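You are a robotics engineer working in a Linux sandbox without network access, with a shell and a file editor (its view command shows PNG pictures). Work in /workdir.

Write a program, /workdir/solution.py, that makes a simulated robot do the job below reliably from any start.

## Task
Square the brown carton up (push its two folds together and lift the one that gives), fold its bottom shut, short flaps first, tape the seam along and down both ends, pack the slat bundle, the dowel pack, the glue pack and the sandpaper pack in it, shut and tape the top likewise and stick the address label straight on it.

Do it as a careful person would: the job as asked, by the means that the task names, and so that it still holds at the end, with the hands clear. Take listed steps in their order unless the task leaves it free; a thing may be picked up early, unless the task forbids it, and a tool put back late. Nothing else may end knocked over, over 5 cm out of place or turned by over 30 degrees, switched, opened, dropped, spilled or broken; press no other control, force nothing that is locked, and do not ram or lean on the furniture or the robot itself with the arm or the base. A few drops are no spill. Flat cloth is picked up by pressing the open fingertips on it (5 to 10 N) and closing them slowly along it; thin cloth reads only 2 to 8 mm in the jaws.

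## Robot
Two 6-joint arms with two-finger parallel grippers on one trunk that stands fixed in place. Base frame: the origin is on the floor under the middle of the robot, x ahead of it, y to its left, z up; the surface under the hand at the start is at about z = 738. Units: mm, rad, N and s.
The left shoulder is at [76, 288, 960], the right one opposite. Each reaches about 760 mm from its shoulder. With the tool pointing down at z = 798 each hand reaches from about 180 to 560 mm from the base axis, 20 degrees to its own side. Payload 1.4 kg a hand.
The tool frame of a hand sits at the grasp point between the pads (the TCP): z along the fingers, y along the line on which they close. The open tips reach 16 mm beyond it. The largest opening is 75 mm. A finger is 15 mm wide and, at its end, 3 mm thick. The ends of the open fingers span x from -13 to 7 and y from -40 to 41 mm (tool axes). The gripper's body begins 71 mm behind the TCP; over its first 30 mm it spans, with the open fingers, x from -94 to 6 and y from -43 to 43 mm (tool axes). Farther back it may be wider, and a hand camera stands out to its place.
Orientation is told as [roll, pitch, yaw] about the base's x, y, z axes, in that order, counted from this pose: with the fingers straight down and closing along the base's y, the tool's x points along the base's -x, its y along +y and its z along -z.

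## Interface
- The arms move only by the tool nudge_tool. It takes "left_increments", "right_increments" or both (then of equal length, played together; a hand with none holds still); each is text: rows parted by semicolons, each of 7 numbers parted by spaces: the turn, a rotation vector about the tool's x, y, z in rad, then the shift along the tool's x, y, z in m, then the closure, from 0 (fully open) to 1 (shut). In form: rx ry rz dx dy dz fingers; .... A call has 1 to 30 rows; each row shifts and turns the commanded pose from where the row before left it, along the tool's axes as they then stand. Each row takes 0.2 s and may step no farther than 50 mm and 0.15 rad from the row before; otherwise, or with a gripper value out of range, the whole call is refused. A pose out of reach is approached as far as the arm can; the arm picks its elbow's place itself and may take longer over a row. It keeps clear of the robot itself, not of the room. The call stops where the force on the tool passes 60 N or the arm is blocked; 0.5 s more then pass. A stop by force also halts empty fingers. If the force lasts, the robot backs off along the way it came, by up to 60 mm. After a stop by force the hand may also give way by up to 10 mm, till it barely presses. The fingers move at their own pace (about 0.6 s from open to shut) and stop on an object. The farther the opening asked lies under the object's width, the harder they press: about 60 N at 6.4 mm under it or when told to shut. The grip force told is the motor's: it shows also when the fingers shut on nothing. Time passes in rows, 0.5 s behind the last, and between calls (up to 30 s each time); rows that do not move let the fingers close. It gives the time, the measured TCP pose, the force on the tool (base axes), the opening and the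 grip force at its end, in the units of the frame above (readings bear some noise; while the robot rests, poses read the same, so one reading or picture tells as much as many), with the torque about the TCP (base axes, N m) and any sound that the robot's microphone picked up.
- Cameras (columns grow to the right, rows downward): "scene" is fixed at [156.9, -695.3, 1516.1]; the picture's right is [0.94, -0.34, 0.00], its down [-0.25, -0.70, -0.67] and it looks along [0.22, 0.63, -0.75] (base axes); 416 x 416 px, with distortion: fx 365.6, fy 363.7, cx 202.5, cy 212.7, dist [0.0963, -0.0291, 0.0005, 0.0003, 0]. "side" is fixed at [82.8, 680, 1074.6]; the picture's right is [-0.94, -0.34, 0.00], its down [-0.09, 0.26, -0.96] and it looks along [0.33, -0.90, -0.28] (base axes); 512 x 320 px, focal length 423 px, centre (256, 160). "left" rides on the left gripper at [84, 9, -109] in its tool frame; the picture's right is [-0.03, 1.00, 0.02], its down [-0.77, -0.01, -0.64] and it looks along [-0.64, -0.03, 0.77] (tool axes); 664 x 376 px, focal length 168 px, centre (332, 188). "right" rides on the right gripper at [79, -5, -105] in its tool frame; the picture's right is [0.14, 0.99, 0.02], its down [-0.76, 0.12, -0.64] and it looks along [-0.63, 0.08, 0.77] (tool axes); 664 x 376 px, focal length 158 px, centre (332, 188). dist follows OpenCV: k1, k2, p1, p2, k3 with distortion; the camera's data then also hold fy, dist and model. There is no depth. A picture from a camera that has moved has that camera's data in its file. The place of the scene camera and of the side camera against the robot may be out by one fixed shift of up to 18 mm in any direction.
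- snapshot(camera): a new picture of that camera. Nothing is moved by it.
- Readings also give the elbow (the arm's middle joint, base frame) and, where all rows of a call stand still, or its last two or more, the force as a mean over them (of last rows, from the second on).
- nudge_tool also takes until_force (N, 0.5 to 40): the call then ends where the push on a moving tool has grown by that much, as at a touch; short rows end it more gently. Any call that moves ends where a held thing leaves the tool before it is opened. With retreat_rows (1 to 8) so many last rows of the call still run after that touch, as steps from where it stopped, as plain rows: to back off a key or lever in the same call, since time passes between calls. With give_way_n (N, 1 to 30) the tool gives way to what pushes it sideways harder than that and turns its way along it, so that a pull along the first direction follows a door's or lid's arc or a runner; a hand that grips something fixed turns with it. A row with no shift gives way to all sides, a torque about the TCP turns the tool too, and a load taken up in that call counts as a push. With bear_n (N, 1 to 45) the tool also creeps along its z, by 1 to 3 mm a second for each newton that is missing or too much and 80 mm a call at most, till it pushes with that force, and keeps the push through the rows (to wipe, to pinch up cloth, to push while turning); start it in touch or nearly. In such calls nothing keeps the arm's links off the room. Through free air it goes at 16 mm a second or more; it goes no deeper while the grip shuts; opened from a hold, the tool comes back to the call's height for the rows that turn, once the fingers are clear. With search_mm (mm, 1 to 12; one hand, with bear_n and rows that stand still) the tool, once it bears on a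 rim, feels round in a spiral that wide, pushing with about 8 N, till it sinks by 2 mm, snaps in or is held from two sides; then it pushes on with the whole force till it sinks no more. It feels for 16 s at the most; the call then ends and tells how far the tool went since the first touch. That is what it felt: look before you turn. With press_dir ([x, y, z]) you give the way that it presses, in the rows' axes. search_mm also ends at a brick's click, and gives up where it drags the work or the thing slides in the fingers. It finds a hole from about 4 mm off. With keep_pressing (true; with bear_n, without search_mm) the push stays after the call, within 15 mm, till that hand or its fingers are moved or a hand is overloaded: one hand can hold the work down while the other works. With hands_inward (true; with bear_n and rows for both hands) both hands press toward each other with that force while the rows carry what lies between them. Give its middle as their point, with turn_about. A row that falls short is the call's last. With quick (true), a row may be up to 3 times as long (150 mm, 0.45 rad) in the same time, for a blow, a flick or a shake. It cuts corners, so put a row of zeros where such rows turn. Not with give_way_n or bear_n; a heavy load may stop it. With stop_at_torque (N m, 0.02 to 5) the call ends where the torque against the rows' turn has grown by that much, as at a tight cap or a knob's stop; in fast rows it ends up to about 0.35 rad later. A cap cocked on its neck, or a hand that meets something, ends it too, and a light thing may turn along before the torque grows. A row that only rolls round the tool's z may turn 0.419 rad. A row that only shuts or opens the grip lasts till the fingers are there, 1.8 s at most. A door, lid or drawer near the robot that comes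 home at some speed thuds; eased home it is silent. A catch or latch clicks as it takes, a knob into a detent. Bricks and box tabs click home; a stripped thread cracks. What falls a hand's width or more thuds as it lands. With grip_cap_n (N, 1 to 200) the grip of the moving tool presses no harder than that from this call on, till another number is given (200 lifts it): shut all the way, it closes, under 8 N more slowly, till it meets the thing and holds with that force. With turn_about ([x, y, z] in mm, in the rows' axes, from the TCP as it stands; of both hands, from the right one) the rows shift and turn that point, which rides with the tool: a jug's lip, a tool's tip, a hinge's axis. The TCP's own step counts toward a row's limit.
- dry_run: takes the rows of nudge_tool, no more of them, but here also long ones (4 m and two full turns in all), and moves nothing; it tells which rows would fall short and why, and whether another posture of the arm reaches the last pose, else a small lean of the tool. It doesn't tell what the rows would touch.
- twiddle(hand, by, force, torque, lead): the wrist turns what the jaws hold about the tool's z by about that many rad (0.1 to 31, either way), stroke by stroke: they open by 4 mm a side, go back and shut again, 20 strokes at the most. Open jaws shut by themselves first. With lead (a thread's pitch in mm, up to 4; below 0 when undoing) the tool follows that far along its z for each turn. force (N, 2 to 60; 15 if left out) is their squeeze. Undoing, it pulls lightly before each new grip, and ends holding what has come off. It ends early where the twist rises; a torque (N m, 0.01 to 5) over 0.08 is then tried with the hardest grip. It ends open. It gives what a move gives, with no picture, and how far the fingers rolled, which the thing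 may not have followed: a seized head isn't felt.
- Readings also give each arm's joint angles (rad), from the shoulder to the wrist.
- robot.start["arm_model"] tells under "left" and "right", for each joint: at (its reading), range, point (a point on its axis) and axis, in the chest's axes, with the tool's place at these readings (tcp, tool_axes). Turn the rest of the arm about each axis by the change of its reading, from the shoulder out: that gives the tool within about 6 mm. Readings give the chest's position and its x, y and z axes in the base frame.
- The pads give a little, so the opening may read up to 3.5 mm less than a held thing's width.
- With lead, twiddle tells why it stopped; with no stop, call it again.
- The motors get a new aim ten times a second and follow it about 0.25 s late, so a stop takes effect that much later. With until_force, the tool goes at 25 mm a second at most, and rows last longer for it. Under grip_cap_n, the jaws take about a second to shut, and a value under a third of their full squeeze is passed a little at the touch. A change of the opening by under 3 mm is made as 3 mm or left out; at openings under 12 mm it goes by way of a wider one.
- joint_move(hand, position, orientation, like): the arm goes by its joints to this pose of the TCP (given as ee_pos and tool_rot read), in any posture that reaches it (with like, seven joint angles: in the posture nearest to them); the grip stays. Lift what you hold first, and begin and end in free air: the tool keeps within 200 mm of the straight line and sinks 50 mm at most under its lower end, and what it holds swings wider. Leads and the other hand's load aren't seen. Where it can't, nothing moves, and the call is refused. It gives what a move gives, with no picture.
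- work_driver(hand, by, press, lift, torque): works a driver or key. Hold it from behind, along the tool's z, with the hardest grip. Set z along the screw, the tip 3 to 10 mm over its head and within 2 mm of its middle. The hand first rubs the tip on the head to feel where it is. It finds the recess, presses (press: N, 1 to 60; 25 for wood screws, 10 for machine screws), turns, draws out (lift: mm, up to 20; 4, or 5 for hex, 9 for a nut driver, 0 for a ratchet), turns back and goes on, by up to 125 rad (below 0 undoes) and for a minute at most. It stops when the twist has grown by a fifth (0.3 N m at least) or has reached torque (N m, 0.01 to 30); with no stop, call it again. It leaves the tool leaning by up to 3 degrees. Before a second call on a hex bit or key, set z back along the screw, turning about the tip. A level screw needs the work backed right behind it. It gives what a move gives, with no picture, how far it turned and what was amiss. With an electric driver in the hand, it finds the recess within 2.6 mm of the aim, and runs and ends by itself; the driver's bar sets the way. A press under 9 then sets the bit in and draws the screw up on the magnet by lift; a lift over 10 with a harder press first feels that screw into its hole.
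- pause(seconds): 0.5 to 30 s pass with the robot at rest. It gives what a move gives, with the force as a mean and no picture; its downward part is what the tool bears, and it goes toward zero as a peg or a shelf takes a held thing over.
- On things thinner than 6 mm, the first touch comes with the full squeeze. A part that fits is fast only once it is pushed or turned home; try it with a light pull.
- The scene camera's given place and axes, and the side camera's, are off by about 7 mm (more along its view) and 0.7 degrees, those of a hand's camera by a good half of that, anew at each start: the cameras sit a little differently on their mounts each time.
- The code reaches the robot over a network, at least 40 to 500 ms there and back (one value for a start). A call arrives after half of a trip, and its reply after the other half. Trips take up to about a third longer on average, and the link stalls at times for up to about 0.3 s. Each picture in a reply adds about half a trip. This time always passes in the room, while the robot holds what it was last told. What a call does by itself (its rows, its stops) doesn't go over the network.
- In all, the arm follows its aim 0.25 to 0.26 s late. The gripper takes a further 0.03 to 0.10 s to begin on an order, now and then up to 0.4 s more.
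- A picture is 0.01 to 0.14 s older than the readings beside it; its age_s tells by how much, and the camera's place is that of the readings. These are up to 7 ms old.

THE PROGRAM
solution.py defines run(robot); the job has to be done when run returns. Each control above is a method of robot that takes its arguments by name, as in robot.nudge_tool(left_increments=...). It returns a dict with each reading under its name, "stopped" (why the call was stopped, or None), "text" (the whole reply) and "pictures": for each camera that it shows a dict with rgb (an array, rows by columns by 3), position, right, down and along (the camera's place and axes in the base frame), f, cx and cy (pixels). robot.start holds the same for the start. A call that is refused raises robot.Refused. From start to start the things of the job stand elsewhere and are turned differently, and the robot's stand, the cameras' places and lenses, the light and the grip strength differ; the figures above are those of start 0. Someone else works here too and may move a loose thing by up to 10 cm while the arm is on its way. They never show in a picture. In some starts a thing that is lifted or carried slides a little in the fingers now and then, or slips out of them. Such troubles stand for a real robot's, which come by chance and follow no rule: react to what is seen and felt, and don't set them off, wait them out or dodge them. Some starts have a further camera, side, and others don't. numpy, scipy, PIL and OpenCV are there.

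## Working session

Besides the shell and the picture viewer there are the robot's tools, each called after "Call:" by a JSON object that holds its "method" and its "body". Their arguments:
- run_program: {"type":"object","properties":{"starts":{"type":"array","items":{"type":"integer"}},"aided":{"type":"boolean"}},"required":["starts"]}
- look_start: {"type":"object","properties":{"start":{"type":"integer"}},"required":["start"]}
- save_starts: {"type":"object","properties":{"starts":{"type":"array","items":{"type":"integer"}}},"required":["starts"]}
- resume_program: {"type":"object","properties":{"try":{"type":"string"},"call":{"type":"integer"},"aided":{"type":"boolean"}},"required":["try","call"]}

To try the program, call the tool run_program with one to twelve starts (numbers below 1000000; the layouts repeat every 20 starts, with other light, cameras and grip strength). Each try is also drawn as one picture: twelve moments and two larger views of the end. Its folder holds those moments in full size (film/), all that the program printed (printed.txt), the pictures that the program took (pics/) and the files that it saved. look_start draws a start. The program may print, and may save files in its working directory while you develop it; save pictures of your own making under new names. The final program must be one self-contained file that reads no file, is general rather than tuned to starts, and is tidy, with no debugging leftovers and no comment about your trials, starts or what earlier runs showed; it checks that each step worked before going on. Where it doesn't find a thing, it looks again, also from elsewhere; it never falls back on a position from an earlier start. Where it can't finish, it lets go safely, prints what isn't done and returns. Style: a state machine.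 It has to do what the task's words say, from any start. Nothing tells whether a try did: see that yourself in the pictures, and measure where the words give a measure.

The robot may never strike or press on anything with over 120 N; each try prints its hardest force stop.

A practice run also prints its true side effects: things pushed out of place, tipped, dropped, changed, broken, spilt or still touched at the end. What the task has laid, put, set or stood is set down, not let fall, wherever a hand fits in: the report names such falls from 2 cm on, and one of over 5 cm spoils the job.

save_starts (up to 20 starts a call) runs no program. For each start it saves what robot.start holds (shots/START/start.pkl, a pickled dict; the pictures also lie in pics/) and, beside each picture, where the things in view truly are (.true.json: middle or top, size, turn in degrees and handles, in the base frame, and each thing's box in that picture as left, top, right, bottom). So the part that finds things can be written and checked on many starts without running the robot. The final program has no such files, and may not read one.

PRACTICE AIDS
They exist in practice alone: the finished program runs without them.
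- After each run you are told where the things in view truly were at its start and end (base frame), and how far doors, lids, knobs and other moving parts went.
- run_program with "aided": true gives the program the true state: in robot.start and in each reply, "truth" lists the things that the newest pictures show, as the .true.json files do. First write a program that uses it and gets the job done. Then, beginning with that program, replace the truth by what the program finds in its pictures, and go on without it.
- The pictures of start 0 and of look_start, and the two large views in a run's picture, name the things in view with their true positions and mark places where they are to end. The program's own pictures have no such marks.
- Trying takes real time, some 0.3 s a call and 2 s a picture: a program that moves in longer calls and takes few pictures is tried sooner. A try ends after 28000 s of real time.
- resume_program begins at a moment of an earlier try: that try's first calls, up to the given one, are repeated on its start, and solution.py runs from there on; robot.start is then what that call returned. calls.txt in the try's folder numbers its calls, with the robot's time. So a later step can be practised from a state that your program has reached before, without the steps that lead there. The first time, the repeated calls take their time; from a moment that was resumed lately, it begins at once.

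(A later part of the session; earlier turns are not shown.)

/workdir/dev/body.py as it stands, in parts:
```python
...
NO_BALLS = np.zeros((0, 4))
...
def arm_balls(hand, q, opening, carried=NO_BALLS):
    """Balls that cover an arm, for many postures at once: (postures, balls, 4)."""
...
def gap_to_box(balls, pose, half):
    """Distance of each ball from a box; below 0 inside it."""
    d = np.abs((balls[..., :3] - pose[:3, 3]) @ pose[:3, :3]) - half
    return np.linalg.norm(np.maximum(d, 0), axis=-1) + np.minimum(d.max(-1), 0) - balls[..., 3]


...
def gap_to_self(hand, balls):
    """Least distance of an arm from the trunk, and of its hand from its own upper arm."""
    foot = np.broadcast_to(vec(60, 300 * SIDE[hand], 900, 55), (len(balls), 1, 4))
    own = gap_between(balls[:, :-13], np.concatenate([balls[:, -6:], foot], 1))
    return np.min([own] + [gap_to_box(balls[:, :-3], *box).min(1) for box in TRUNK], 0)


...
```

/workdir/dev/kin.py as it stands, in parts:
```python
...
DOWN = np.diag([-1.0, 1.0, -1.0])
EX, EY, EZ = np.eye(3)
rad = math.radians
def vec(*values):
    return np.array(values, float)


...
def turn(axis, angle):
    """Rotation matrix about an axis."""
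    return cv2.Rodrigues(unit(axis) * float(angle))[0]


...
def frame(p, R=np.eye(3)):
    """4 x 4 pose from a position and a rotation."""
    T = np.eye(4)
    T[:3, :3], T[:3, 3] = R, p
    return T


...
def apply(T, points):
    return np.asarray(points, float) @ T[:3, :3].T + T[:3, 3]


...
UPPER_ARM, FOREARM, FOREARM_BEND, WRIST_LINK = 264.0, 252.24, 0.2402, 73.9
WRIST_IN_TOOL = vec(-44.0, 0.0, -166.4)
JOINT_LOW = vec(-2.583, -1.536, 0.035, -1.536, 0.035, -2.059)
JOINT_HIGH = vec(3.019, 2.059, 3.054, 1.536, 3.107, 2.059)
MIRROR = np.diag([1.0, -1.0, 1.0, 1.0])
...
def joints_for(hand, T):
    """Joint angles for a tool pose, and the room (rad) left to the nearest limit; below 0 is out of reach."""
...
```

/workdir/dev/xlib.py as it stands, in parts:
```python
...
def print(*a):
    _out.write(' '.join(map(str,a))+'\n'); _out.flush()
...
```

```bash
cd /workdir/dev; cat kin.py body.py xlib.py
```

```text
import math
import numpy as np
import cv2
from scipy.spatial.transform import Rotation
from scipy.optimize import least_squares

# ---------------------------------------------------------------- geometry
HANDS = ("left", "right")
SIDE = {"left": 1.0, "right": -1.0}
DOWN = np.diag([-1.0, 1.0, -1.0])
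EX, EY, EZ = np.eye(3)
rad = math.radians


def vec(*values):
    return np.array(values, float)


def unit(v):
    v = np.asarray(v, float)
    return v / np.linalg.norm(v)


def turn(axis, angle):
    """Rotation matrix about an axis."""
    return cv2.Rodrigues(unit(axis) * float(angle))[0]


def from_rotvec(v):
    return cv2.Rodrigues(np.asarray(v, float))[0]


def to_rotvec(R):
    return Rotation.from_matrix(R).as_rotvec()


def frame(p, R=np.eye(3)):
    """4 x 4 pose from a position and a rotation."""
    T = np.eye(4)
    T[:3, :3], T[:3, 3] = R, p
    return T


def inverse(T):
    return frame(-T[:3, :3].T @ T[:3, 3], T[:3, :3].T)


def apply(T, points):
    return np.asarray(points, float) @ T[:3, :3].T + T[:3, 3]


def shifted(T, by):
    return frame(T[:3, 3] + by, T[:3, :3])


def blend(A, B, s):
    """The pose a share s of the way from A to B."""
    return frame(A[:3, 3] + s * (B[:3, 3] - A[:3, 3]),
                 A[:3, :3] @ from_rotvec(s * to_rotvec(A[:3, :3].T @ B[:3, :3])))


def aim(fingers, camera):
    """Tool axes with the fingers along one direction and the camera's side toward another."""
    z = unit(fingers)
    x = unit(np.asarray(camera, float) - z * (z @ np.asarray(camera, float)))
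    return np.column_stack([x, np.cross(z, x), z])


def wrap(angle, period=2 * math.pi):
    return (angle + period / 2) % period - period / 2


# ---------------------------------------------------------------- arm kinematics
UPPER_ARM, FOREARM, FOREARM_BEND, WRIST_LINK = 264.0, 252.24, 0.2402, 73.9
WRIST_IN_TOOL = vec(-44.0, 0.0, -166.4)
JOINT_LOW = vec(-2.583, -1.536, 0.035, -1.536, 0.035, -2.059)
JOINT_HIGH = vec(3.019, 2.059, 3.054, 1.536, 3.107, 2.059)
MIRROR = np.diag([1.0, -1.0, 1.0, 1.0])


def arm_points(hand, q):
    """Shoulder, elbow and the two wrist joints."""
    out = vec(math.cos(q[0]), -SIDE[hand] * math.sin(q[0]), 0)
    points = [vec(60, 300 * SIDE[hand], 960) + 20 * out]
    for length, lean in ((UPPER_ARM, q[1]), (FOREARM, q[1] + q[2] - FOREARM_BEND), (WRIST_LINK, q[1] + q[2] + q[3])):
        points.append(points[-1] + length * (math.sin(lean) * out + math.cos(lean) * EZ))
    return np.array(points)


def tool_pose(hand, q):
    R = turn(EZ, q[0]) @ turn(EY, q[1] + q[2] + q[3]) @ turn(EX, q[4] - math.pi / 2) @ turn(EZ, q[5])
    T = frame(arm_points("right", q)[3] - R @ WRIST_IN_TOOL, R)
    return MIRROR @ T @ MIRROR if hand == "left" else T


def joints_for(hand, T):
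    """Joint angles for a tool pose, and the room (rad) left to the nearest limit; below 0 is out of reach."""
    if hand == "left":
        T = MIRROR @ T @ MIRROR
    w = T[:3, :3] @ WRIST_IN_TOOL + T[:3, 3] - (60, -300, 960)
    q1 = math.atan2(w[1], w[0])
    c, s = math.cos(q1), math.sin(q1)
    R = np.array([[c, s, 0], [-s, c, 0], [0, 0, 1]]) @ T[:3, :3]
    lean = math.atan2(R[0, 2], R[2, 2]) % (2 * math.pi)
    q5 = math.pi / 2 - math.asin(min(1.0, max(-1.0, R[1, 2])))
    q6 = math.atan2(R[1, 0], R[1, 1])
    r = math.hypot(w[0], w[1]) - 20 - WRIST_LINK * math.sin(lean)
    z = w[2] - WRIST_LINK * math.cos(lean)
    cos_bend = (r * r + z * z - UPPER_ARM ** 2 - FOREARM ** 2) / (2 * UPPER_ARM * FOREARM)
    bend = math.acos(min(1.0, max(-1.0, cos_bend)))
    q2 = math.atan2(r, z) - math.atan2(FOREARM * math.sin(bend), UPPER_ARM + FOREARM * math.cos(bend))
    q3 = bend + FOREARM_BEND
    q = vec(q1, q2, q3, lean - q2 - q3, q5, q6)
    stretch = 2.0 * (0.99 - cos_bend)
    return q, min(stretch, (q - JOINT_LOW).min(), (JOINT_HIGH - q).min())


JOINT_STIFFNESS = vec(80, 80, 80, 10, 10, 10)       # N m / rad


def jacobian(hand, q, point):
    """How a point of the tool (m) and the tool's turn (rad) follow the joints."""
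    T = tool_pose(hand, q)
    J = np.zeros((6, 6))
    for j in range(6):
        Tj = tool_pose(hand, q + 1e-5 * np.eye(6)[j])
        W = (Tj[:3, :3] @ T[:3, :3].T) / 1e-5
        J[:, j] = [*((apply(Tj, point) - apply(T, point)) / 1e-2), W[2, 1], W[0, 2], W[1, 0]]
    return J


def leaning(hand, T, force, point=(0, 0, 0), torque=(0, 0, 0)):
    """The command with which the soft arm stands at T while it exerts a force at a point of the tool."""
    q = joints_for(hand, T)[0]
    return tool_pose(hand, q + jacobian(hand, q, point).T @ np.r_[force, torque] / JOINT_STIFFNESS)


# ---------------------------------------------------------------- the robot's shape
def _rod(a, b, r0, r1, n):
    return [[*(np.array(a) + (np.array(b) - a) * s), r0 + (r1 - r0) * s] for s in np.linspace(0, 1, n)]


# Balls (x, y, z, radius) in tool axes. Those of a finger are for shut jaws, on the side of +y.
FINGER_BALLS = np.array([[-3, 0, 10, 6], [-5, 1, -4, 9], [-6, 3, -22, 12], [-28, 3, -24, 11], [-10, 6, -46, 17],
                         [-38, 6, -48, 16], [-62, 6, -56, 13]], float)
HAND_BALLS = np.array([[x, y, -86, 22] for x in (-12, -44, -76) for y in (-25, 25)]
                      + _rod((-44, 0, -115), (-44, 0, -175), 34, 38, 3)
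                      + _rod((5, 0, -135), (55, 0, -128), 12, 12, 3) + [[84, 0, -114, 24]], float)
NO_BALLS = np.zeros((0, 4))
TRUNK = [(frame((45, 0, 426)), vec(122, 442, 426)), (frame((-40, 0, 1300)), vec(45, 45, 450))]


def arm_balls(hand, q, opening, carried=NO_BALLS):
    """Balls that cover an arm, for many postures at once: (postures, balls, 4)."""
    q = np.atleast_2d(q)
    zero = np.zeros(len(q))
    out = np.stack([np.cos(q[:, 0]), np.sin(q[:, 0]), zero], 1)
    across = np.stack([-out[:, 1], out[:, 0], zero], 1)
    along = lambda lean: np.sin(lean)[:, None] * out + np.cos(lean)[:, None] * EZ
    shoulder = vec(60, -300, 960) + 20 * out
    elbow = shoulder + UPPER_ARM * along(q[:, 1])
    knee = elbow + 75 * along(q[:, 1] + q[:, 2] - 0.9)
    wrist = elbow + FOREARM * along(q[:, 1] + q[:, 2] - FOREARM_BEND)
    lean = q[:, 1:4].sum(1)
    link, x0 = along(lean), along(lean + math.pi / 2)
    c5, s5, c6, s6 = (f(q[:, j:j + 1]) for j in (4, 5) for f in (np.cos, np.sin))
    y0, z = s5 * across - c5 * link, c5 * across + s5 * link
    axes = np.stack([c6 * x0 + s6 * y0, c6 * y0 - s6 * x0, z], 1)
    finger = FINGER_BALLS + (0, opening / 2, 0, 0)
    local = np.vstack([carried, finger, finger * (1, -1, 1, 1), HAND_BALLS])
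    places = [(wrist + WRIST_LINK * link)[:, None] + (local[:, :3] - WRIST_IN_TOOL) @ axes]
    radii = [local[:, 3]]
    for a, b, n, r in ((wrist + WRIST_LINK * link - 58 * x0, wrist, 2, 42), (wrist, knee, 5, 36), (elbow, shoulder, 6, 42)):
        places.append(a[:, None] + (b - a)[:, None] * np.linspace(0, 1, n)[None, :, None])
        radii.append(np.full(n, float(r)))
    places = np.concatenate(places, 1) * (1, -SIDE[hand], 1)
    return np.concatenate([places, np.broadcast_to(np.concatenate(radii)[None, :, None], places.shape[:2] + (1,))], 2)


def gap_to_box(balls, pose, half):
    """Distance of each ball from a box; below 0 inside it."""
    d = np.abs((balls[..., :3] - pose[:3, 3]) @ pose[:3, :3]) - half
    return np.linalg.norm(np.maximum(d, 0), axis=-1) + np.minimum(d.max(-1), 0) - balls[..., 3]


def gap_between(a, b):
    """Least distance between two sets of balls, for each posture."""
    d = np.linalg.norm(a[:, :, None, :3] - b[:, None, :, :3], axis=-1) - a[:, :, None, 3] - b[:, None, :, 3]
    return d.min((1, 2))


def gap_to_self(hand, balls):
    """Least distance of an arm from the trunk, and of its hand from its own upper arm."""
    foot = np.broadcast_to(vec(60, 300 * SIDE[hand], 900, 55), (len(balls), 1, 4))
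    own = gap_between(balls[:, :-13], np.concatenate([balls[:, -6:], foot], 1))
    return np.min([own] + [gap_to_box(balls[:, :-3], *box).min(1) for box in TRUNK], 0)


def find_path(start, goal, gap, margin=18.0):
    """Postures from start to goal that keep clear, by two trees that grow toward each other; None if there is none."""
    low, high = JOINT_LOW + (0, 0, 0.4, 0.03, 0.2, 0.03), JOINT_HIGH - (0, 0, 0.03, 0.03, 0.2, 0.03)
    ends = np.array([start, goal])
    end_gaps = np.minimum(gap(ends) - 3, margin)

    def free(a, b):
        q = np.linspace(a, b, int(np.abs(a - b).max() / 0.03) + 2)
        from_ends = np.abs(q[:, None] - ends).max(-1)
        return (gap(q) >= np.minimum(margin, (end_gaps + 60 * from_ends).min(1))).all()

    path = [start, goal] if free(start, goal) else None
    trees, rng = ([[start]], [[goal]]), np.random.default_rng(0)
    for attempt in range(3000):
        if path:
            break
        tree, other = trees[attempt % 2], trees[1 - attempt % 2]
        q = np.clip(start + rng.random() * (goal - start) + rng.normal(size=6) * rng.uniform(0.1, 0.9), low, high)
        branch = min(tree, key=lambda b: np.abs(b[-1] - q).sum())
        q = branch[-1] + (q - branch[-1]) * min(1.0, 0.5 / np.abs(q - branch[-1]).max())
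        if free(branch[-1], q):
            tree.append(branch + [q])
            meet = min(other, key=lambda b: np.abs(b[-1] - q).sum())
            if free(q, meet[-1]):
                path = (tree[-1] + meet[::-1])[::1 if attempt % 2 == 0 else -1]
    if path and len(path) > 2:
        path = [q for a, b in zip(path, path[1:]) for q in np.linspace(a, b, 4, endpoint=False)] + [goal]
        for _ in range(60):
            i, j = sorted(rng.choice(len(path), 2, replace=False))
            if free(path[i], path[j]):
                path[i:j + 1] = np.linspace(path[i], path[j], j - i + 1)
    return path

import pickle, time, os
np.set_printoptions(precision=1, suppress=True, linewidth=200)
_out=open('out.txt','w')
def print(*a):
    _out.write(' '.join(map(str,a))+'\n'); _out.flush()
SHOW=[]
class X:
    def __init__(s,robot):
        s.r=robot; s.last=robot.start; s.log=[]; s.truth={}
        if 'left_ee_pos' not in s.last: s.last=robot.pause(seconds=0.5)
        s.cmd={h:s.pose(h) for h in HANDS}
        s.g={h:(1.0 if s.last[h+'_grip_force']>3 else float(np.clip(1-s.last[h+'_gripper_width']/75,0,1))) for h in HANDS}
        s.take(robot.start)
    def take(s,r):
        for t in r.get('truth') or []: s.truth[t['name'].replace('brown carton ','')]=t
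    def pose(s,h): return frame(s.last[h+'_ee_pos'],Rotation.from_euler('xyz',s.last[h+'_tool_rot']).as_matrix()@DOWN)
    def snap(s,*cams):
        for c in cams:
            try: r=s.r.snapshot(camera=c)
            except s.r.Refused: continue
            s.take(r); p=r['pictures'][c]
            s.log.append(dict(cam=c,pic=p,truth=r.get('truth'),read={k:v for k,v in s.last.items() if k not in('pictures','text')}))
            if r.get('truth'):
                o=[]
                for t in r['truth']:
                    n=t['name'].replace('brown carton ','')
                    if 'now' in t:
                        if abs(t['now'])>=2.5 and n not in('back wall','right wall'): o.append(''.join(w[0] for w in n.split())+'=%d'%round(t['now']))
                    elif n in SHOW or ('tape' in n and 'gun' not in n): o.append('%s%s y%s t%s'%(n[:5],np.array(t.get('centre',0)).astype(int),t.get('yaw'),t.get('tilt')))
                K=carton_frame(r['truth'])
                if K is not None: s.K=K; o.append('K%s rpy%s'%(K[:3,3].round().astype(int),Rotation.from_matrix(K[:3,:3]).as_euler('YXZ'[::-1],degrees=True).round().astype(int)))
                print('   snap',len(s.log)-1,c,' '.join(sorted(o)))
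    def boxes(s):
        b=[(frame([400,0,s.table-50]),vec(900,900,50))]
        for n,t in s.truth.items():
            if 'size' in t and 'centre' in t and n!='brown carton' and n not in s.skip: b.append((frame(t['centre'],turn(EZ,rad(t['yaw']))),np.array(t['size'])/2))
        if s.Kbox is not None: b.append((s.K@frame(s.Kbox[0]),vec(*s.Kbox[1])))
        return b
    skip=(); Kbox=((0,0,0),(89,124,136)); table=741; carried={h:NO_BALLS for h in HANDS}
    def gap(s,h):
        o='left' if h=='right' else 'right'; O=arm_balls(o,joints_for(o,s.pose(o))[0],s.last[o+'_gripper_width'],s.carried[o]); bx=s.boxes()
        def f(q):
            B=arm_balls(h,q,75*(1-s.g[h]),s.carried[h])
            return np.min([gap_to_self(h,B),gap_between(B,O)-10]+[gap_to_box(B,*b).min(1) for b in bx],0)
        return f
    def travel(s,h,T,g=None):
        if g is not None: s.g[h]=g
        q,m=joints_for(h,T)
        if m<0: print('!! travel goal',h,round(m,2),np.round(q,2).tolist())
        p=find_path(joints_for(h,s.cmd[h])[0],q,s.gap(h))
        if p is None: print('!! no path',h); raise StopIteration
        s.go(**{h:[tool_pose(h,k) for a,b in zip(p,p[1:]) for k in np.linspace(a,b,int(abs(a-b).max()/0.07)+2)[1:]]},step=40,quiet=True)
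    def save(s): pickle.dump(s.log,open('log.pkl','wb'))
    def go(s,left=None,right=None,gl=None,gr=None,step=30,n=1,quiet=False,**k):
        W={h:(w if isinstance(w,list) else [w]) for h,w in(('left',left),('right',right)) if w is not None}
        for h,g in(('left',gl),('right',gr)):
            if g is not None:
                s.g[h]=g
                if h not in W: W[h]=[s.cmd[h]]
        m=max(map(len,W.values()))
        for h in W: W[h]=W[h]+[W[h][-1]]*(m-len(W[h]))
        P={h:[s.cmd[h]] for h in W}
        for i in range(m):
            k_=max([n]+[int(max(np.ceil(np.linalg.norm(W[h][i][:3,3]-P[h][-1][:3,3])/step),np.ceil(np.linalg.norm(to_rotvec(W[h][i][:3,:3].T@P[h][-1][:3,:3]))/0.12))) for h in W])
            for h in W:
                A=P[h][-1]; P[h]+=[blend(A,W[h][i],(j+1)/k_) for j in range(k_)]
        for h in W:
            mm=[joints_for(h,T)[1] for T in P[h]]
            if min(mm)<0: print('  !! reach',h,round(min(mm),2),np.round(joints_for(h,P[h][int(np.argmin(mm))])[0],2).tolist(),np.argmin(mm),len(mm))
        N=len(P[h])-1
        BB={k:arm_balls(k,[joints_for(k,T)[0] for T in P.get(k,[s.cmd[k]])],75*(1-s.g[k])) for k in HANDS}
        gg=[gap_between(BB['left'],BB['right']).min()-10]+[gap_to_self(k,BB[k]).min() for k in HANDS]
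        if min(gg)<5: print('  !! self',np.array(gg))
        for i in range(0,N,30):
            a={}
            for h in W:
                rows=[]
                for j in range(i,min(N,i+30)):
                    D=inverse(P[h][j])@P[h][j+1]
                    rows.append(' '.join('%.7f'%v for v in(*to_rotvec(D[:3,:3]),*(D[:3,3]/1000),s.g[h])))
                a[h+'_increments']=';'.join(rows); s.cmd[h]=P[h][min(N,i+30)]
            s.last=s.r.nudge_tool(**a,**k)
            extra=[l for l in s.last['text'].split('\n') if not l.startswith(('stops so','time','left_','right_','chest')) and 'joints allow' not in l]
            if extra: print('  >>',extra)
            if s.last['stopped'] or 'out of reach' in s.last['text']:
                for h in W: s.cmd[h]=s.pose(h)
                if not s.last['stopped']: raise StopIteration
                break
        if not quiet:
          for h in W:
            T=s.pose(h); G=W[h][-1]
            print(h[0],'t',s.last['time'],'at',T[:3,3],'err',T[:3,3]-G[:3,3],np.degrees(to_rotvec(T[:3,:3]@G[:3,:3].T)),'F',s.last[h+'_force'],'w',s.last[h+'_gripper_width'],s.last['stopped'] or '')
        return s.last
def run(robot):
    x=X(robot)
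    try: main(x)
    except StopIteration: x.snap('scene')
    finally: x.save()
CAM=frame([82,0,-107],aim([-0.64,0,0.77],[0,1,0]))
def view(h,pos,target):
    best=None
    for up in (0,10,20,30):
      for side in (0,-15,15,-30,30):
        for r in range(0,360,15):
            d=unit(np.array(target,float)-pos); R=aim(d,[0.3,0.2,1])@turn(EZ,rad(r))@turn(EX,rad(-up-8))@turn(EY,rad(side))
            T=frame(pos,R)@inverse(CAM); m=min(joints_for(h,T)[1],0.4)-0.004*(abs(side)+abs(up-10))
            if best is None or m>best[0]: best=(m,T)
    return best[1]

def carton_frame(truth):
    """body frame: origin middle, y toward the left wall, z toward the top, x toward the front wall"""
    t={k['name'].replace('brown carton ',''):k for k in truth}; A=[];B=[]
    a=rad(t['left wall']['now'] if 'left wall' in t else t['right wall']['now'] if 'right wall' in t else 180-t['back wall']['now'] if 'back wall' in t else 90)
    s,c=math.sin(a),math.cos(a)
    for n,(px,py,h) in dict(front=(87*s,87*c,50.5),back=(-87*s,-87*c,50.5),left=(0,122,46.5),right=(0,-122,46.5)).items():
        for e,sg in(('top',1),('bottom',-1)):
            k='%s %s flap'%(n,e)
            if k in t: A.append([px,py,sg*h]); B.append(t[k]['pivot'])
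        k=n+' wall' if n!='front' else 'brown carton'
        if k in t: A.append([px,py,0]); B.append(t[k]['centre'])
    A=np.array(A,float);B=np.array(B,float)
    if len(A)<3 or np.linalg.svd(A-A.mean(0))[1][1]<5: return None
    R=Rotation.align_vectors(B-B.mean(0),A-A.mean(0))[0].as_matrix()
    return frame(B.mean(0)-R@A.mean(0),R)
def by_joints(h,A,B):
    a,b=joints_for(h,A)[0],joints_for(h,B)[0]; n=int(abs(a-b).max()/0.08)+1
    return [tool_pose(h,a+(b-a)*(i+1)/n) for i in range(n)]
```

```bash
cd /workdir/dev; cat x1.py x_tape.py fake.py mkx.sh sheet.py crop.py viz.py; tail -3 ../runs/030_start5/calls.txt
```

```text
def main(x):
    x.go(right=frame([360,-30,1075],aim([.8,0,-1],-EY)),step=10,quiet=True); x.snap('scene','side')
    K=frame(x.K[:3,3],aim(EZ,-x.K[:3,0])) if x.K[0,3]>300 else frame([370,-20,877])
    def P(h,a,F=0,out=0):
        s=SIDE[h]; t=rad(a); n=vec(0,s*math.cos(t),math.sin(t)); d=vec(0,-s*math.sin(t),math.cos(t))
        T=K@frame(vec(0,s*120,46.5)+62*d+(7+out)*n,turn(EX,-s*rad(np.interp(a,[0,90],[40,22])))@DOWN)@frame([3,0,-16])
        return leaning(h,T,-F*K[:3,:3]@n,(-3,0,16))
    for h in HANDS: x.travel(h,P(h,0,0,25),1)
    a0=0
    for a,F in ((30,1),(60,2),(90,3),(115,3),(135,3)):
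        x.go(*[[P(h,k,F) for k in np.linspace(a0,a,8)] for h in HANDS]); a0=a; x.snap('scene')
    x.r.pause(seconds=5); x.snap('side','left')
    x.go(*[[P(h,k) for k in np.linspace(135,90,8)]+[P(h,90,0,60)] for h in HANDS]); x.snap('scene','side')
SHOW=[]
GT=frame([-50,-17.5,-3],turn(EY,rad(-20))@turn(EZ,math.pi)@DOWN)
GN=frame([140.5,-49.5,0],turn(EZ,rad(45)))
def main(x):
    x.snap('scene'); x.rock=0
    g=x.truth['red tape gun']; G=frame(g['centre'],turn(EZ,rad(g['yaw'])))
    C=frame([470,-130,736],turn(EZ,rad(-60)))
    L=frame([440,5,746],turn(EX,rad(-35))@DOWN)
    x.go(right=shifted(G@GT,[0,0,90]),left=shifted(L,[0,0,100]),quiet=True)
    x.go(right=G@GT,left=shifted(L,[0,0,25]),gl=1,step=15,quiet=True)
    x.go(left=leaning('left',shifted(L,[0,0,10]),-8*EZ,(0,0,16)),gr=1,n=5)
    def N(p,tilt,F=0):
        T=C@frame(p,np.column_stack([EX,EZ,-EY])@turn(EX,rad(x.rock))@turn(EZ,-rad(tilt)))@inverse(GN)@GT
        com=apply(inverse(GT),[15,-5,0]); rol=apply(inverse(GT),GN[:3,3])
        return leaning('right',T,vec(0,0,4.5-F),rol,np.cross(T[:3,:3]@(com-rol)/1000,[0,0,4.5]))
    def go(p,tilt,F=0,step=15,cams=('scene',)):
        r=x.go(right=N(p,tilt,F),step=step,quiet=True); M=inverse(C)@x.pose('right')@inverse(GT)@GN
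        print(p,tilt,F,'->',M[:3,3],'tilt %.0f'%np.degrees(math.atan2(M[0,1],M[2,1])),'F',C[:3,:3].T@r['right_force'],'w',r['right_gripper_width']); x.snap(*cams)
    x.go(right=shifted(G@GT,[0,60,200]),step=15,quiet=True)
    x.go(right=by_joints('right',x.cmd['right'],N([70,0,120],20)),quiet=True)
    for tilt,F,x.rock in ((10,8,8),(55,8,6),(88,8,5)):
        go([70,0,60],tilt,cams=()); go([70,0,22],tilt,cams=()); go([70,0,22],tilt,F,cams=('left',)); x.r.pause(seconds=1)
        go([10,0,22],tilt,F,step=8,cams=('left',)); go([-10,0,55],tilt,0,step=8,cams=('left',))
"""kinematic stand-in: python3 dev/fake.py START  (runs solution.py, prints reach warnings)"""
import sys,os,json,glob,pickle,importlib.util
sys.path.insert(0,'/workdir/dev')
from kin import *
class Fake:
    class Refused(Exception): pass
    def __init__(s,i):
        run=None
        if len(i)==3: run=glob.glob(f'/workdir/runs/{i}_*')[0]; i=int(run.split('start')[1])%20
        s.start=pickle.load(open(f'/workdir/shots/{i}/start.pkl','rb')); seen={}
        for f in glob.glob(f'/workdir/shots/{i}/pics/*.true.json'):
            for t in json.load(open(f))['things']: seen[t['name']]=t
        if run:
            for l in pickle.load(open(run+'/log.pkl','rb'))[:int(sys.argv[2])+1 if len(sys.argv)>2 else None]:
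                s.start.update(l['read']); seen.update({t['name']:t for t in l['truth']})
        s.start['truth']=list(seen.values())
        s.T={h:frame(s.start[h+'_ee_pos'],Rotation.from_euler('xyz',s.start[h+'_tool_rot']).as_matrix()@DOWN) for h in HANDS}
    def rep(s):
        r=dict(s.start); r['text']=''
        for h in HANDS:
            r[h+'_ee_pos']=list(s.T[h][:3,3]); r[h+'_tool_rot']=list(Rotation.from_matrix(s.T[h][:3,:3]@DOWN).as_euler('xyz'))
            r[h+'_joint angles']=list(np.insert(joints_for(h,s.T[h])[0],2,0))
        return r
    def nudge_tool(s,**k):
        for h in HANDS:
            for row in (k.get(h+'_increments') or '').split(';'):
                if row:
                    v=np.array(row.split(),float); s.T[h]=s.T[h]@frame(v[3:6]*1000,from_rotvec(v[:3]))
        return s.rep()
    def snapshot(s,camera):
        if camera not in s.start['pictures']: raise s.Refused
        return s.rep()
    def pause(s,seconds): return s.rep()
if __name__=='__main__':
    os.makedirs('/tmp/fake',exist_ok=True); os.chdir('/tmp/fake')
    sp=importlib.util.spec_from_file_location('sol','/workdir/solution.py'); m=importlib.util.module_from_spec(sp); sp.loader.exec_module(m)
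    m.run(Fake(sys.argv[1])); os.system('grep -n "!!" out.txt; echo fake done')
#!/bin/bash
cd /workdir/dev; cat kin.py body.py xlib.py $1 > ../solution.py; python3 -m py_compile ../solution.py
import sys,glob,cv2,numpy as np,os
# usage: sheet.py run cols width filter...   (filter: substrings or a-b ranges of picture numbers)
run=sorted(glob.glob('/workdir/runs/%s*'%sys.argv[1]))[-1] if sys.argv[1]!='-' else sorted(glob.glob('/workdir/runs/*'),key=os.path.getmtime)[-1]
cols=int(sys.argv[2]); w=int(sys.argv[3]); fl=sys.argv[4:]
fs=sorted(glob.glob(run+'/pics/*.png'))
rng=[f for f in fl if f[0].isdigit()]; cams=[f for f in fl if not f[0].isdigit()]
def ok(f):
    b=os.path.basename(f); n=int(b.split('_')[0])
    if n==0 and not rng: return False
    if cams and not any(c in b for c in cams): return False
    if rng and not any(int(r.split('-')[0])<=n<=int(r.split('-')[-1]) for r in rng): return False
    return True
fs=[f for f in fs if ok(f)]
ims=[cv2.imread(f) for f in fs]
h=int(min(w*i.shape[0]/i.shape[1] for i in ims)) if len({i.shape for i in ims})==1 else int(w*0.7)
out=[]
for f,i in zip(fs,ims):
    s=min(w/i.shape[1],h/i.shape[0]); i=cv2.resize(i,None,fx=s,fy=s,interpolation=cv2.INTER_CUBIC if s>1 else cv2.INTER_AREA)[:h,:w]
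    i=(255*(i/255.)**0.8).astype(np.uint8)
    c=np.zeros((h,w,3),np.uint8); c[:i.shape[0],:i.shape[1]]=i
    cv2.putText(c,os.path.basename(f)[:-4],(3,14),0,0.5,(0,255,255),1); out.append(c)
while len(out)%cols: out.append(out[0]*0)
cv2.imwrite('/workdir/pics/z.png',np.vstack([np.hstack(out[i:i+cols]) for i in range(0,len(out),cols)]))
print(run,len(fs))
from viz import *
import os
# crop.py run cam cols scale y0 y1 x0 x1
d=sorted(glob.glob('/workdir/runs/*'),key=os.path.getmtime)[-1] if sys.argv[1]=='-' else glob.glob('/workdir/runs/%s*'%sys.argv[1])[0]
y0,y1,x0,x1=map(int,sys.argv[5:9]); s=float(sys.argv[4]); ims=[]
for f in sorted(glob.glob(d+'/pics/*_%s.png'%sys.argv[2])):
    n=int(os.path.basename(f).split('_')[0])
    if len(sys.argv)>9 and not int(sys.argv[9])<=n<=int(sys.argv[10]): continue
    i=cv2.resize((255*(cv2.imread(f)[y0:y1,x0:x1]/255)**0.75).astype(np.uint8),None,fx=s,fy=s,interpolation=cv2.INTER_CUBIC); cv2.putText(i,str(n),(2,12),0,0.45,(0,255,255)); ims.append(i)
sheet(ims,int(sys.argv[3]))
import sys; sys.path.insert(0,'/workdir/dev')
from kin import *
import pickle,json,glob
np.set_printoptions(precision=1,suppress=True,linewidth=200)
def camT(p): return frame(p['position'],np.column_stack([p['right'],p['down'],p['along']]))
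def proj(p,P,T=None):
    c=apply(inverse(camT(p) if T is None else T),np.atleast_2d(P)); x=c[:,0]/c[:,2]; y=c[:,1]/c[:,2]
    if 'dist' in p:
        k1,k2,p1,p2,k3=p['dist']; r2=x*x+y*y; s=1+k1*r2+k2*r2*r2+k3*r2**3
        x,y=x*s+2*p1*x*y+p2*(r2+2*x*x),y*s+p1*(r2+2*y*y)+2*p2*x*y
    uv=np.c_[p['cx']+p['f']*x,p['cy']+p.get('fy',p['f'])*y]; uv[c[:,2]<5]=np.nan
    return uv
def truth(i):
    seen={}
    for f in glob.glob(f'/workdir/shots/{i}/pics/*.true.json'):
        for t in json.load(open(f))['things']: seen[t['name']]=t
    return seen
def start(i): return pickle.load(open(f'/workdir/shots/{i}/start.pkl','rb'))
def box(t):
    T=frame(t['centre'],turn(EZ,rad(t['yaw']))); s=np.array(t['size'])/2
    return apply(T,[[s[0],s[1],s[2]],[s[0],-s[1],s[2]],[-s[0],-s[1],s[2]],[-s[0],s[1],s[2]]])
def draw(im,p,P,col=(0,255,0),s=1,T=None):
    for a,b in zip(P,np.roll(P,-1,0)):
        uv=proj(p,np.linspace(a,b,30),T); uv=uv[np.isfinite(uv).all(1)&(np.abs(uv)<2000).all(1)]
        if len(uv)>1: cv2.polylines(im,[(uv*s*8).astype(np.int32)],False,col,1,cv2.LINE_AA,3)
def ortho(p,T,xr,yr,res=1,C=None):
    X,Y=np.meshgrid(np.arange(*xr,res),np.arange(*yr,res)[::-1]); uv=proj(p,apply(T,np.c_[X.ravel(),Y.ravel(),0*X.ravel()]),C).reshape(*X.shape,2).astype(np.float32)-0.5
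    return cv2.remap(p['rgb'][...,::-1],np.nan_to_num(uv[...,0],nan=-9),np.nan_to_num(uv[...,1],nan=-9),cv2.INTER_CUBIC)
def sheet(ims,cols,f='/workdir/pics/z.png'):
    h=max(i.shape[0] for i in ims); w=max(i.shape[1] for i in ims)
    ims=[np.pad(i,((0,h-i.shape[0]),(0,w-i.shape[1]),(0,0))) for i in ims]
    while len(ims)%cols: ims.append(ims[0]*0)
    cv2.imwrite(f,np.vstack([np.hstack(ims[i:i+cols]) for i in range(0,len(ims),cols)]))
174 249.9 s nudge_tool
175 250.0 s snapshot
176 250.2 s snapshot
```

```bash
cd /workdir; python3 dev/sheet.py 030 3 520 scene side; cat runs/030_start5/out.txt; python3 - <<'E'
import pickle
l=pickle.load(open('/workdir/runs/030_start5/log.pkl','rb'))
seen={}
for k in l[-2:]:
    for t in k['truth']: seen[t['name']]=t
for t in seen.values(): print(t)
E
```

```text
/workdir/runs/030_start5 11
   snap 0 scene K[352 -29 877] rpy[  1   0 180] lw=79
   snap 1 side K[352 -29 877] rpy[   1    0 -180] lw=79
l t 231.4 at [342.4  86.  993.8] err [-4.6 13.1 -0.2] [ 1.9 -0.3  0.7] F [-1.0, 5.3, 1.5] w 0.0 
r t 231.4 at [ 349.6 -142.7  998.2] err [ -1.3 -11.7   4.1] [-1.2 -1.  -1. ] F [-1.5, -4.7, 1.1] w 0.0 
   snap 2 scene K[352 -32 877] rpy[   1    0 -180] lbf=18 lw=80 rbf=16
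l t 233.9 at [342.   57.4 978.6] err [-5.4 10.1  7.7] [ 0.6 -0.5  0.4] F [-1.9, 4.8, 4.4] w 0.0 
r t 233.9 at [ 350.6 -112.4  983.7] err [ 0.2 -7.1 12.2] [ 0.4 -1.8 -0.8] F [-0.9, -4.4, 3.8] w 0.0 
   snap 3 scene K[352 -33 877] rpy[  0   0 180] bbf=-4 fbf=-4 lbf=47 lw=83 rbf=46
l t 236.3 at [349.2  39.5 951.8] err [ 2.8 -0.6 15.6] [-2.1 -2.5  0.2] F [0.3, 0.8, 4.7] w 0.0 
r t 236.3 at [ 356.  -104.   973.4] err [ 6.6 -6.6 35.8] [ 1.9 -4.3 -2.4] F [-1.3, -5.6, 11.9] w 0.0 
   snap 4 scene K[358 -34 877] rpy[   1    0 -180] lbf=77 lw=87 rbf=57
l t 238.8 at [362.1  39.1 922.8] err [17.3 -9.4 14.5] [-3.2 -5.3  0.5] F [2.3, 0.1, 4.2] w 0.0 
r t 238.8 at [ 372.6 -102.3  964.5] err [24.2  3.1 54.7] [ 4.3 -9.2 -2.2] F [-1.3, -6.3, 20.8] w 0.0 
   snap 5 scene K[372 -35 876] rpy[   1    0 -179] lbf=104 lw=88 rbf=65
l t 241.2 at [348.   48.8 902.2] err [  4.2 -12.9  12.3] [-3.2 -2.  -0. ] F [-1.0, -2.4, 3.1] w 0.0 
r t 241.2 at [ 356.7 -106.   910. ] err [ 8.6 12.4 18.6] [ 4.5 -3.  -0.3] F [0.2, 2.0, 2.7] w 0.0 
   snap 6 scene K[365 -33 877] rpy[   0    0 -180] bbf=-3 lbf=126 lw=89 rbf=123
   snap 7 side K[365 -34 877] rpy[  0   0 180] bbf=-3 lbf=126 lw=89 rbf=123
   snap 8 left K[365 -34 877] rpy[  0   0 180] bbf=-3 lbf=126 lw=89 rbf=123
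l t 249.9 at [ 344.9   36.7 1001.8] err [-2.8  1.8 -3.9] [-0.   0.1 -0.3] F [-1.7, 0.7, -0.7] w 0.0 
r t 249.9 at [ 351.4  -91.7 1007.2] err [1.2 1.3 1.5] [ 1.1 -0.6 -0.3] F [-0.8, -0.3, -1.5] w 0.0 
   snap 9 scene K[364 -33 877] rpy[   0    0 -180] lbf=75 lw=89 rbf=73
   snap 10 side K[364 -33 877] rpy[   0    0 -180] lbf=75 lw=89 rbf=73
{'name': 'brown carton', 'centre': [277.0, -33.0, 877.0], 'size': [240.0, 101.0, 4.0], 'yaw': -90.0, 'tilt': 90, 'foot_top_z': [827.0, 928.0]}
{'name': 'slat bundle', 'centre': [339.0, 345.0, 752.0], 'size': [200.0, 45.0, 23.0], 'yaw': -178.0, 'tilt': 0, 'foot_top_z': [741.0, 764.0]}
{'name': 'brown carton inside', 'top': [364.0, -32.0, 922.0], 'size': [228.0, 158.0], 'yaw': -90.0}
{'name': 'dowel pack', 'centre': [304.0, 389.0, 756.0], 'size': [79.0, 45.0, 30.0], 'yaw': 2.0, 'tilt': 0, 'foot_top_z': [741.0, 771.0]}
{'name': 'glue pack', 'centre': [567.0, -4.0, 757.0], 'size': [102.0, 37.0, 32.0], 'yaw': 44.0, 'tilt': 0, 'foot_top_z': [741.0, 772.0]}
{'name': 'sandpaper pack', 'centre': [522.0, 357.0, 752.0], 'size': [93.0, 48.0, 22.0], 'yaw': -97.0, 'tilt': 0, 'foot_top_z': [741.0, 763.0]}
{'name': 'address label', 'centre': [512.0, -216.0, 816.0], 'size': [76.0, 114.0, 0.0], 'yaw': -84.0, 'tilt': 0, 'foot_top_z': [815.0, 817.0]}
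{'name': 'brown carton right bottom flap', 'centre': [365.0, -114.0, 937.0], 'handles': [[337.0, -80.0, 947.0]], 'moves': 'turns', 'axis': [-1.0, 0.01, 0.0], 'pivot': [364.0, -155.0, 924.0], 'now': 73.2, 'shut_open': [90.0, 0.0]}
{'name': 'brown carton left bottom flap', 'centre': [363.0, 47.0, 935.0], 'handles': [[390.0, 13.0, 944.0]], 'moves': 'turns', 'axis': [1.0, -0.01, 0.0], 'pivot': [363.0, 89.0, 924.0], 'now': 75.0, 'shut_open': [90.0, 0.0]}
{'name': 'brown carton front bottom flap', 'centre': [276.0, -33.0, 971.0], 'handles': [[275.0, 6.0, 1006.0]], 'moves': 'turns', 'axis': [-0.01, 1.0, 0.0], 'pivot': [277.0, -33.0, 928.0], 'now': -1.4, 'shut_open': [90.0, 0.0]}
{'name': 'brown carton back bottom flap', 'centre': [452.0, -33.0, 971.0], 'handles': [[453.0, -72.0, 1006.0]], 'moves': 'turns', 'axis': [0.01, -1.0, 0.0], 'pivot': [451.0, -33.0, 928.0], 'now': -1.8, 'shut_open': [90.0, 0.0]}
{'name': 'brown carton left wall', 'centre': [363.0, 89.0, 877.0], 'moves': 'turns', 'axis': [0.0, 0.0, 1.0], 'pivot': [448.0, 87.0, 877.0], 'now': 89.3, 'shut_open': [90.0, 0.0]}
{'name': 'brown carton right wall', 'centre': [365.0, -155.0, 877.0], 'moves': 'turns', 'axis': [0.0, 0.0, 1.0], 'pivot': [279.0, -153.0, 877.0], 'now': 89.3, 'shut_open': [90.0, 0.0]}
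{'name': 'brown carton back wall', 'centre': [451.0, -33.0, 877.0], 'moves': 'turns', 'axis': [0.0, 0.0, 1.0], 'pivot': [449.0, -153.0, 877.0], 'now': 90.7, 'shut_open': [90.0, 0.0]}
{'name': 'brown carton left top flap', 'centre': [363.0, 89.0, 787.0], 'handles': [[363.0, 89.0, 753.0]], 'moves': 'turns', 'axis': [-1.0, 0.01, 0.0], 'pivot': [363.0, 89.0, 831.0], 'now': -0.5, 'shut_open': [90.0, 0.0]}
{'name': 'brown carton right top flap', 'centre': [364.0, -155.0, 787.0], 'handles': [[364.0, -155.0, 753.0]], 'moves': 'turns', 'axis': [1.0, -0.01, 0.0], 'pivot': [364.0, -155.0, 831.0], 'now': -0.2, 'shut_open': [90.0, 0.0]}
```

View /workdir/pics/z.png

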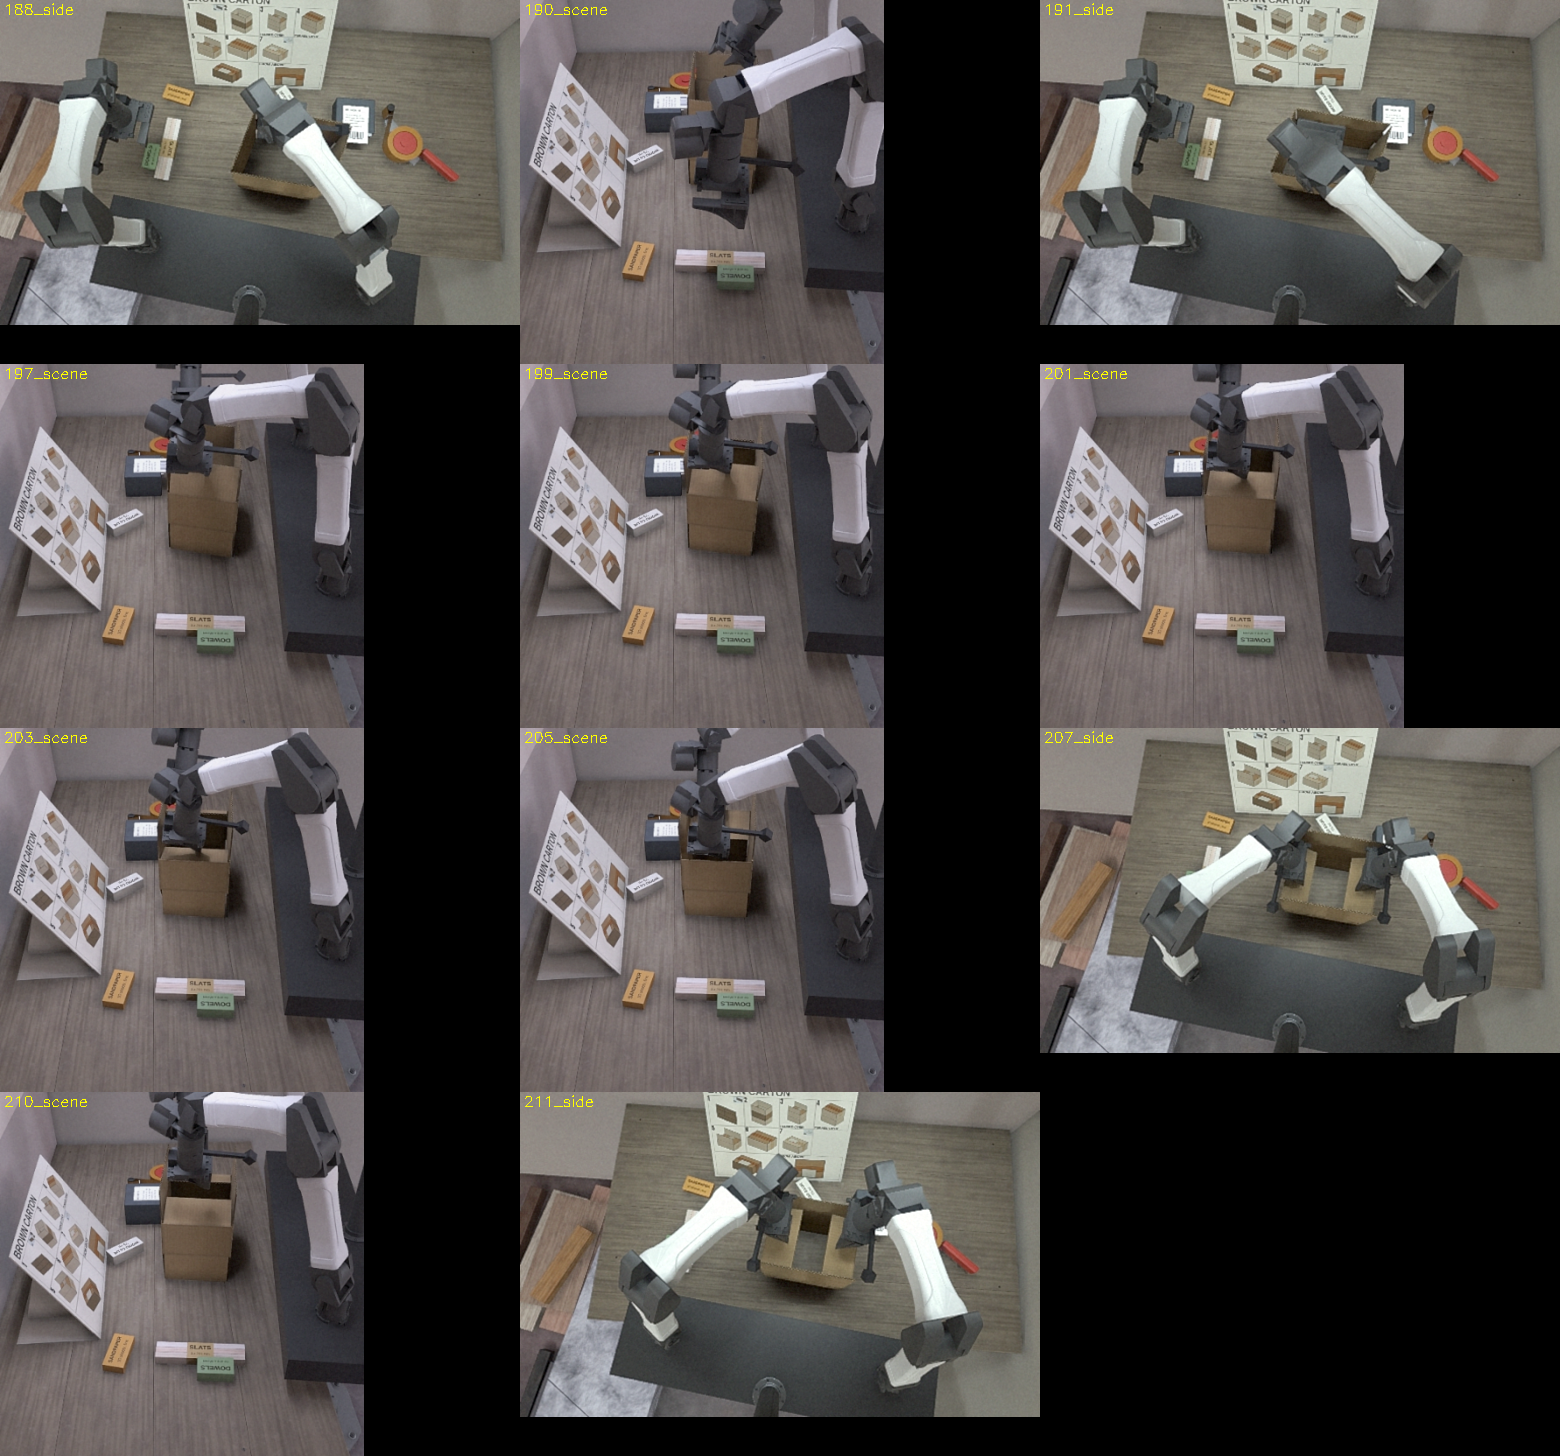

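```bash
cd /workdir/dev; python3 - <<'E'
s=open('kin.py').read()
a=s.index('def joints_for'); b=s.index('JOINT_STIFFNESS =')
new='''def joints_for(hand, T):
    """Joint angles for tool poses, and the room (rad) left to the nearest limit; below 0 is out of reach."""
    T = MIRROR @ T @ MIRROR if hand == "left" else np.asarray(T)
    w = T[..., :3, :3] @ WRIST_IN_TOOL + T[..., :3, 3] - (60, -300, 960)
    q1 = np.arctan2(w[..., 1], w[..., 0])
    c, s = np.cos(q1)[..., None], np.sin(q1)[..., None]
    out, across = c * T[..., 0, :3] + s * T[..., 1, :3], c * T[..., 1, :3] - s * T[..., 0, :3]
    lean = np.arctan2(out[..., 2], T[..., 2, 2]) % (2 * math.pi)
    q5 = np.arccos(np.clip(across[..., 2], -1, 1))
    q6 = np.arctan2(across[..., 0], across[..., 1])
    r = np.hypot(w[..., 0], w[..., 1]) - 20 - WRIST_LINK * np.sin(lean)
    z = w[..., 2] - WRIST_LINK * np.cos(lean)
    cos_bend = (r * r + z * z - UPPER_ARM ** 2 - FOREARM ** 2) / (2 * UPPER_ARM * FOREARM)
    bend = np.arccos(np.clip(cos_bend, -1, 1))
    q2 = np.arctan2(r, z) - np.arctan2(FOREARM * np.sin(bend), UPPER_ARM + FOREARM * np.cos(bend))
    q3 = bend + FOREARM_BEND
    q = np.stack([q1, q2, q3, lean - q2 - q3, q5, q6], -1)
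    return q, np.minimum(2.0 * (0.99 - cos_bend), np.minimum(q - JOINT_LOW, JOINT_HIGH - q).min(-1))


'''
s=s[:a]+new+s[b:]
s=s.replace('''    """4 x 4 pose from a position and a rotation."""
    T = np.eye(4)
    T[:3, :3], T[:3, 3] = R, p
    return T''','''    """4 x 4 poses from positions and rotations."""
    p, R = np.asarray(p, float), np.asarray(R, float)
    T = np.zeros(np.broadcast_shapes(p.shape[:-1], R.shape[:-2]) + (4, 4))
    T[..., :3, :3], T[..., :3, 3], T[..., 3, 3] = R, p, 1
    return T''')
open('kin.py','w').write(s)
E
cat >> xlib.py <<'E'

TIP=vec(-3,0,16)
ALL_TURNS=np.array([turn(EZ,rad(a))@turn(EY,-rad(t))@DOWN@turn(EZ,rad(r)) for t in range(0,100,10) for a in np.linspace(0,360,max(1,int(30*math.sin(rad(t)))),endpoint=False) for r in range(0,360,15)])
def flap_frame(B,side,ang):
    """B: x along seam, z up, origin body middle. side 0..3 = +x,+y,-x,-y. frame: x outward normal, z along flap"""
    return B@frame([0,0,0],turn(EZ,side*math.pi/2))@frame([(122,87)[side%2],0,(46.5,50.5)[side%2]],turn(EY,-rad(ang)))
def carton_boxes(B,angles):
    b=[]
    for k in range(4):
        w=(85,120)[k%2]
        b.append((flap_frame(B,k,angles[k])@frame([0,0,43]),vec(2,w-3,43)))
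        b.append((flap_frame(B,k,0)@frame([0,0,-92]),vec(2,w,92)))
    return b
def rate(h,P,boxes,opening=0,carried=NO_BALLS,free=(0,1,7,8)):
    """P (C,4,4) -> score, q"""
    q,m=joints_for(h,P); sc=np.minimum(m*100,25.); ok=m>0.03
    if ok.any():
        Bl=arm_balls(h,q[ok],opening,carried); g=gap_to_self(h,Bl)-10
        Bl=np.delete(Bl,[len(carried)+i for i in free],1)
        for b in boxes: g=np.minimum(g,2*gap_to_box(Bl,*b).min(1)+10)
        sc[ok]=np.minimum(sc[ok],g)+np.minimum(m[ok],.6)*3
    sc[~ok]-=100
    return sc,q
E
cat > t5.py <<'E'
import os; os.chdir('/tmp/fake')
exec(open('/workdir/dev/kin.py').read()+open('/workdir/dev/body.py').read()+open('/workdir/dev/xlib.py').read()); del print
def desc(R):
    z=R[:,2]; return 'az%4.0f tilt%3.0f cam%s'%(np.degrees(math.atan2(z[1],z[0])),np.degrees(math.acos(-z[2])),R[:,0])
for cx in (360,420,480):
 for psi in (-90,-60,-45,-30,0):
  B=frame([cx,0,877],turn(EZ,rad(psi))); o=[]
  for h,side in(('right',0),('left',2),('right',3),('left',1)):
    S=[]
    for a,out in ((0,20),(0,0),(30,0),(60,0),(90,0))+(((130,0),) if side%2==0 else ()):
        ang=[a,0,a,0] if side%2==0 else [85,a,85,a]
        p=apply(flap_frame(B,side,a),[6+out,0,66])
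        S.append(rate(h,frame(p-ALL_TURNS@TIP,ALL_TURNS),carton_boxes(B,ang))[0])
    S=np.min(S,0); i=S.argmax(); o.append('%s%d %4.0f %s'%(h[0],side,S[i],desc(ALL_TURNS[i])[:14]))
  print(cx,psi,' | '.join(o))
E
time python3 t5.py
```

```text
360 -90 r0   27 az  51 tilt 30 | l2   27 az -51 tilt 30 | r3   27 az  26 tilt 30 | l1   19 az -36 tilt 20
360 -60 r0   26 az  77 tilt 30 | l2   27 az -51 tilt 30 | r3   27 az  26 tilt 30 | l1   26 az -86 tilt 60
360 -45 r0   21 az  72 tilt 20 | l2   27 az -51 tilt 30 | r3   27 az  26 tilt 30 | l1   27 az -76 tilt 40
360 -30 r0   19 az   0 tilt 20 | l2   27 az -51 tilt 30 | r3   27 az  26 tilt 30 | l1   27 az -76 tilt 40
360 0 r0   17 az  26 tilt 30 | l2   27 az -26 tilt 30 | r3   27 az  51 tilt 30 | l1   27 az -51 tilt 30
420 -90 r0   27 az  51 tilt 30 | l2   27 az -51 tilt 30 | r3   27 az  26 tilt 30 | l1   16 az -51 tilt 30
420 -60 r0   26 az  77 tilt 30 | l2   27 az -51 tilt 30 | r3   27 az  26 tilt 30 | l1   26 az -86 tilt 60
420 -45 r0   19 az  36 tilt 20 | l2   27 az -51 tilt 30 | r3   27 az  26 tilt 30 | l1   27 az -86 tilt 60
420 -30 r0   16 az   0 tilt 30 | l2   27 az -51 tilt 30 | r3   27 az  26 tilt 30 | l1   27 az -57 tilt 40
420 0 r0    9 az  19 tilt 40 | l2   27 az -26 tilt 30 | r3   27 az  26 tilt 30 | l1   27 az -51 tilt 30
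480 -90 r0   27 az  51 tilt 30 | l2   27 az -51 tilt 30 | r3   27 az  26 tilt 30 | l1    8 az -57 tilt 40
480 -60 r0   17 az  36 tilt 20 | l2   27 az -51 tilt 30 | r3   27 az  26 tilt 30 | l1   17 az -90 tilt 70
480 -45 r0   10 az -19 tilt 40 | l2   27 az -51 tilt 30 | r3   27 az  26 tilt 30 | l1   27 az -72 tilt 60
480 -30 r0   10 az   0 tilt 30 | l2   27 az -51 tilt 30 | r3   27 az  26 tilt 30 | l1   27 az -57 tilt 40
480 0 r0   -3 az  38 tilt 40 | l2   27 az -26 tilt 30 | r3   27 az  26 tilt 30 | l1   27 az -26 tilt 30
real	0m14.027s
user	0m13.366s
sys	0m0.796s
```

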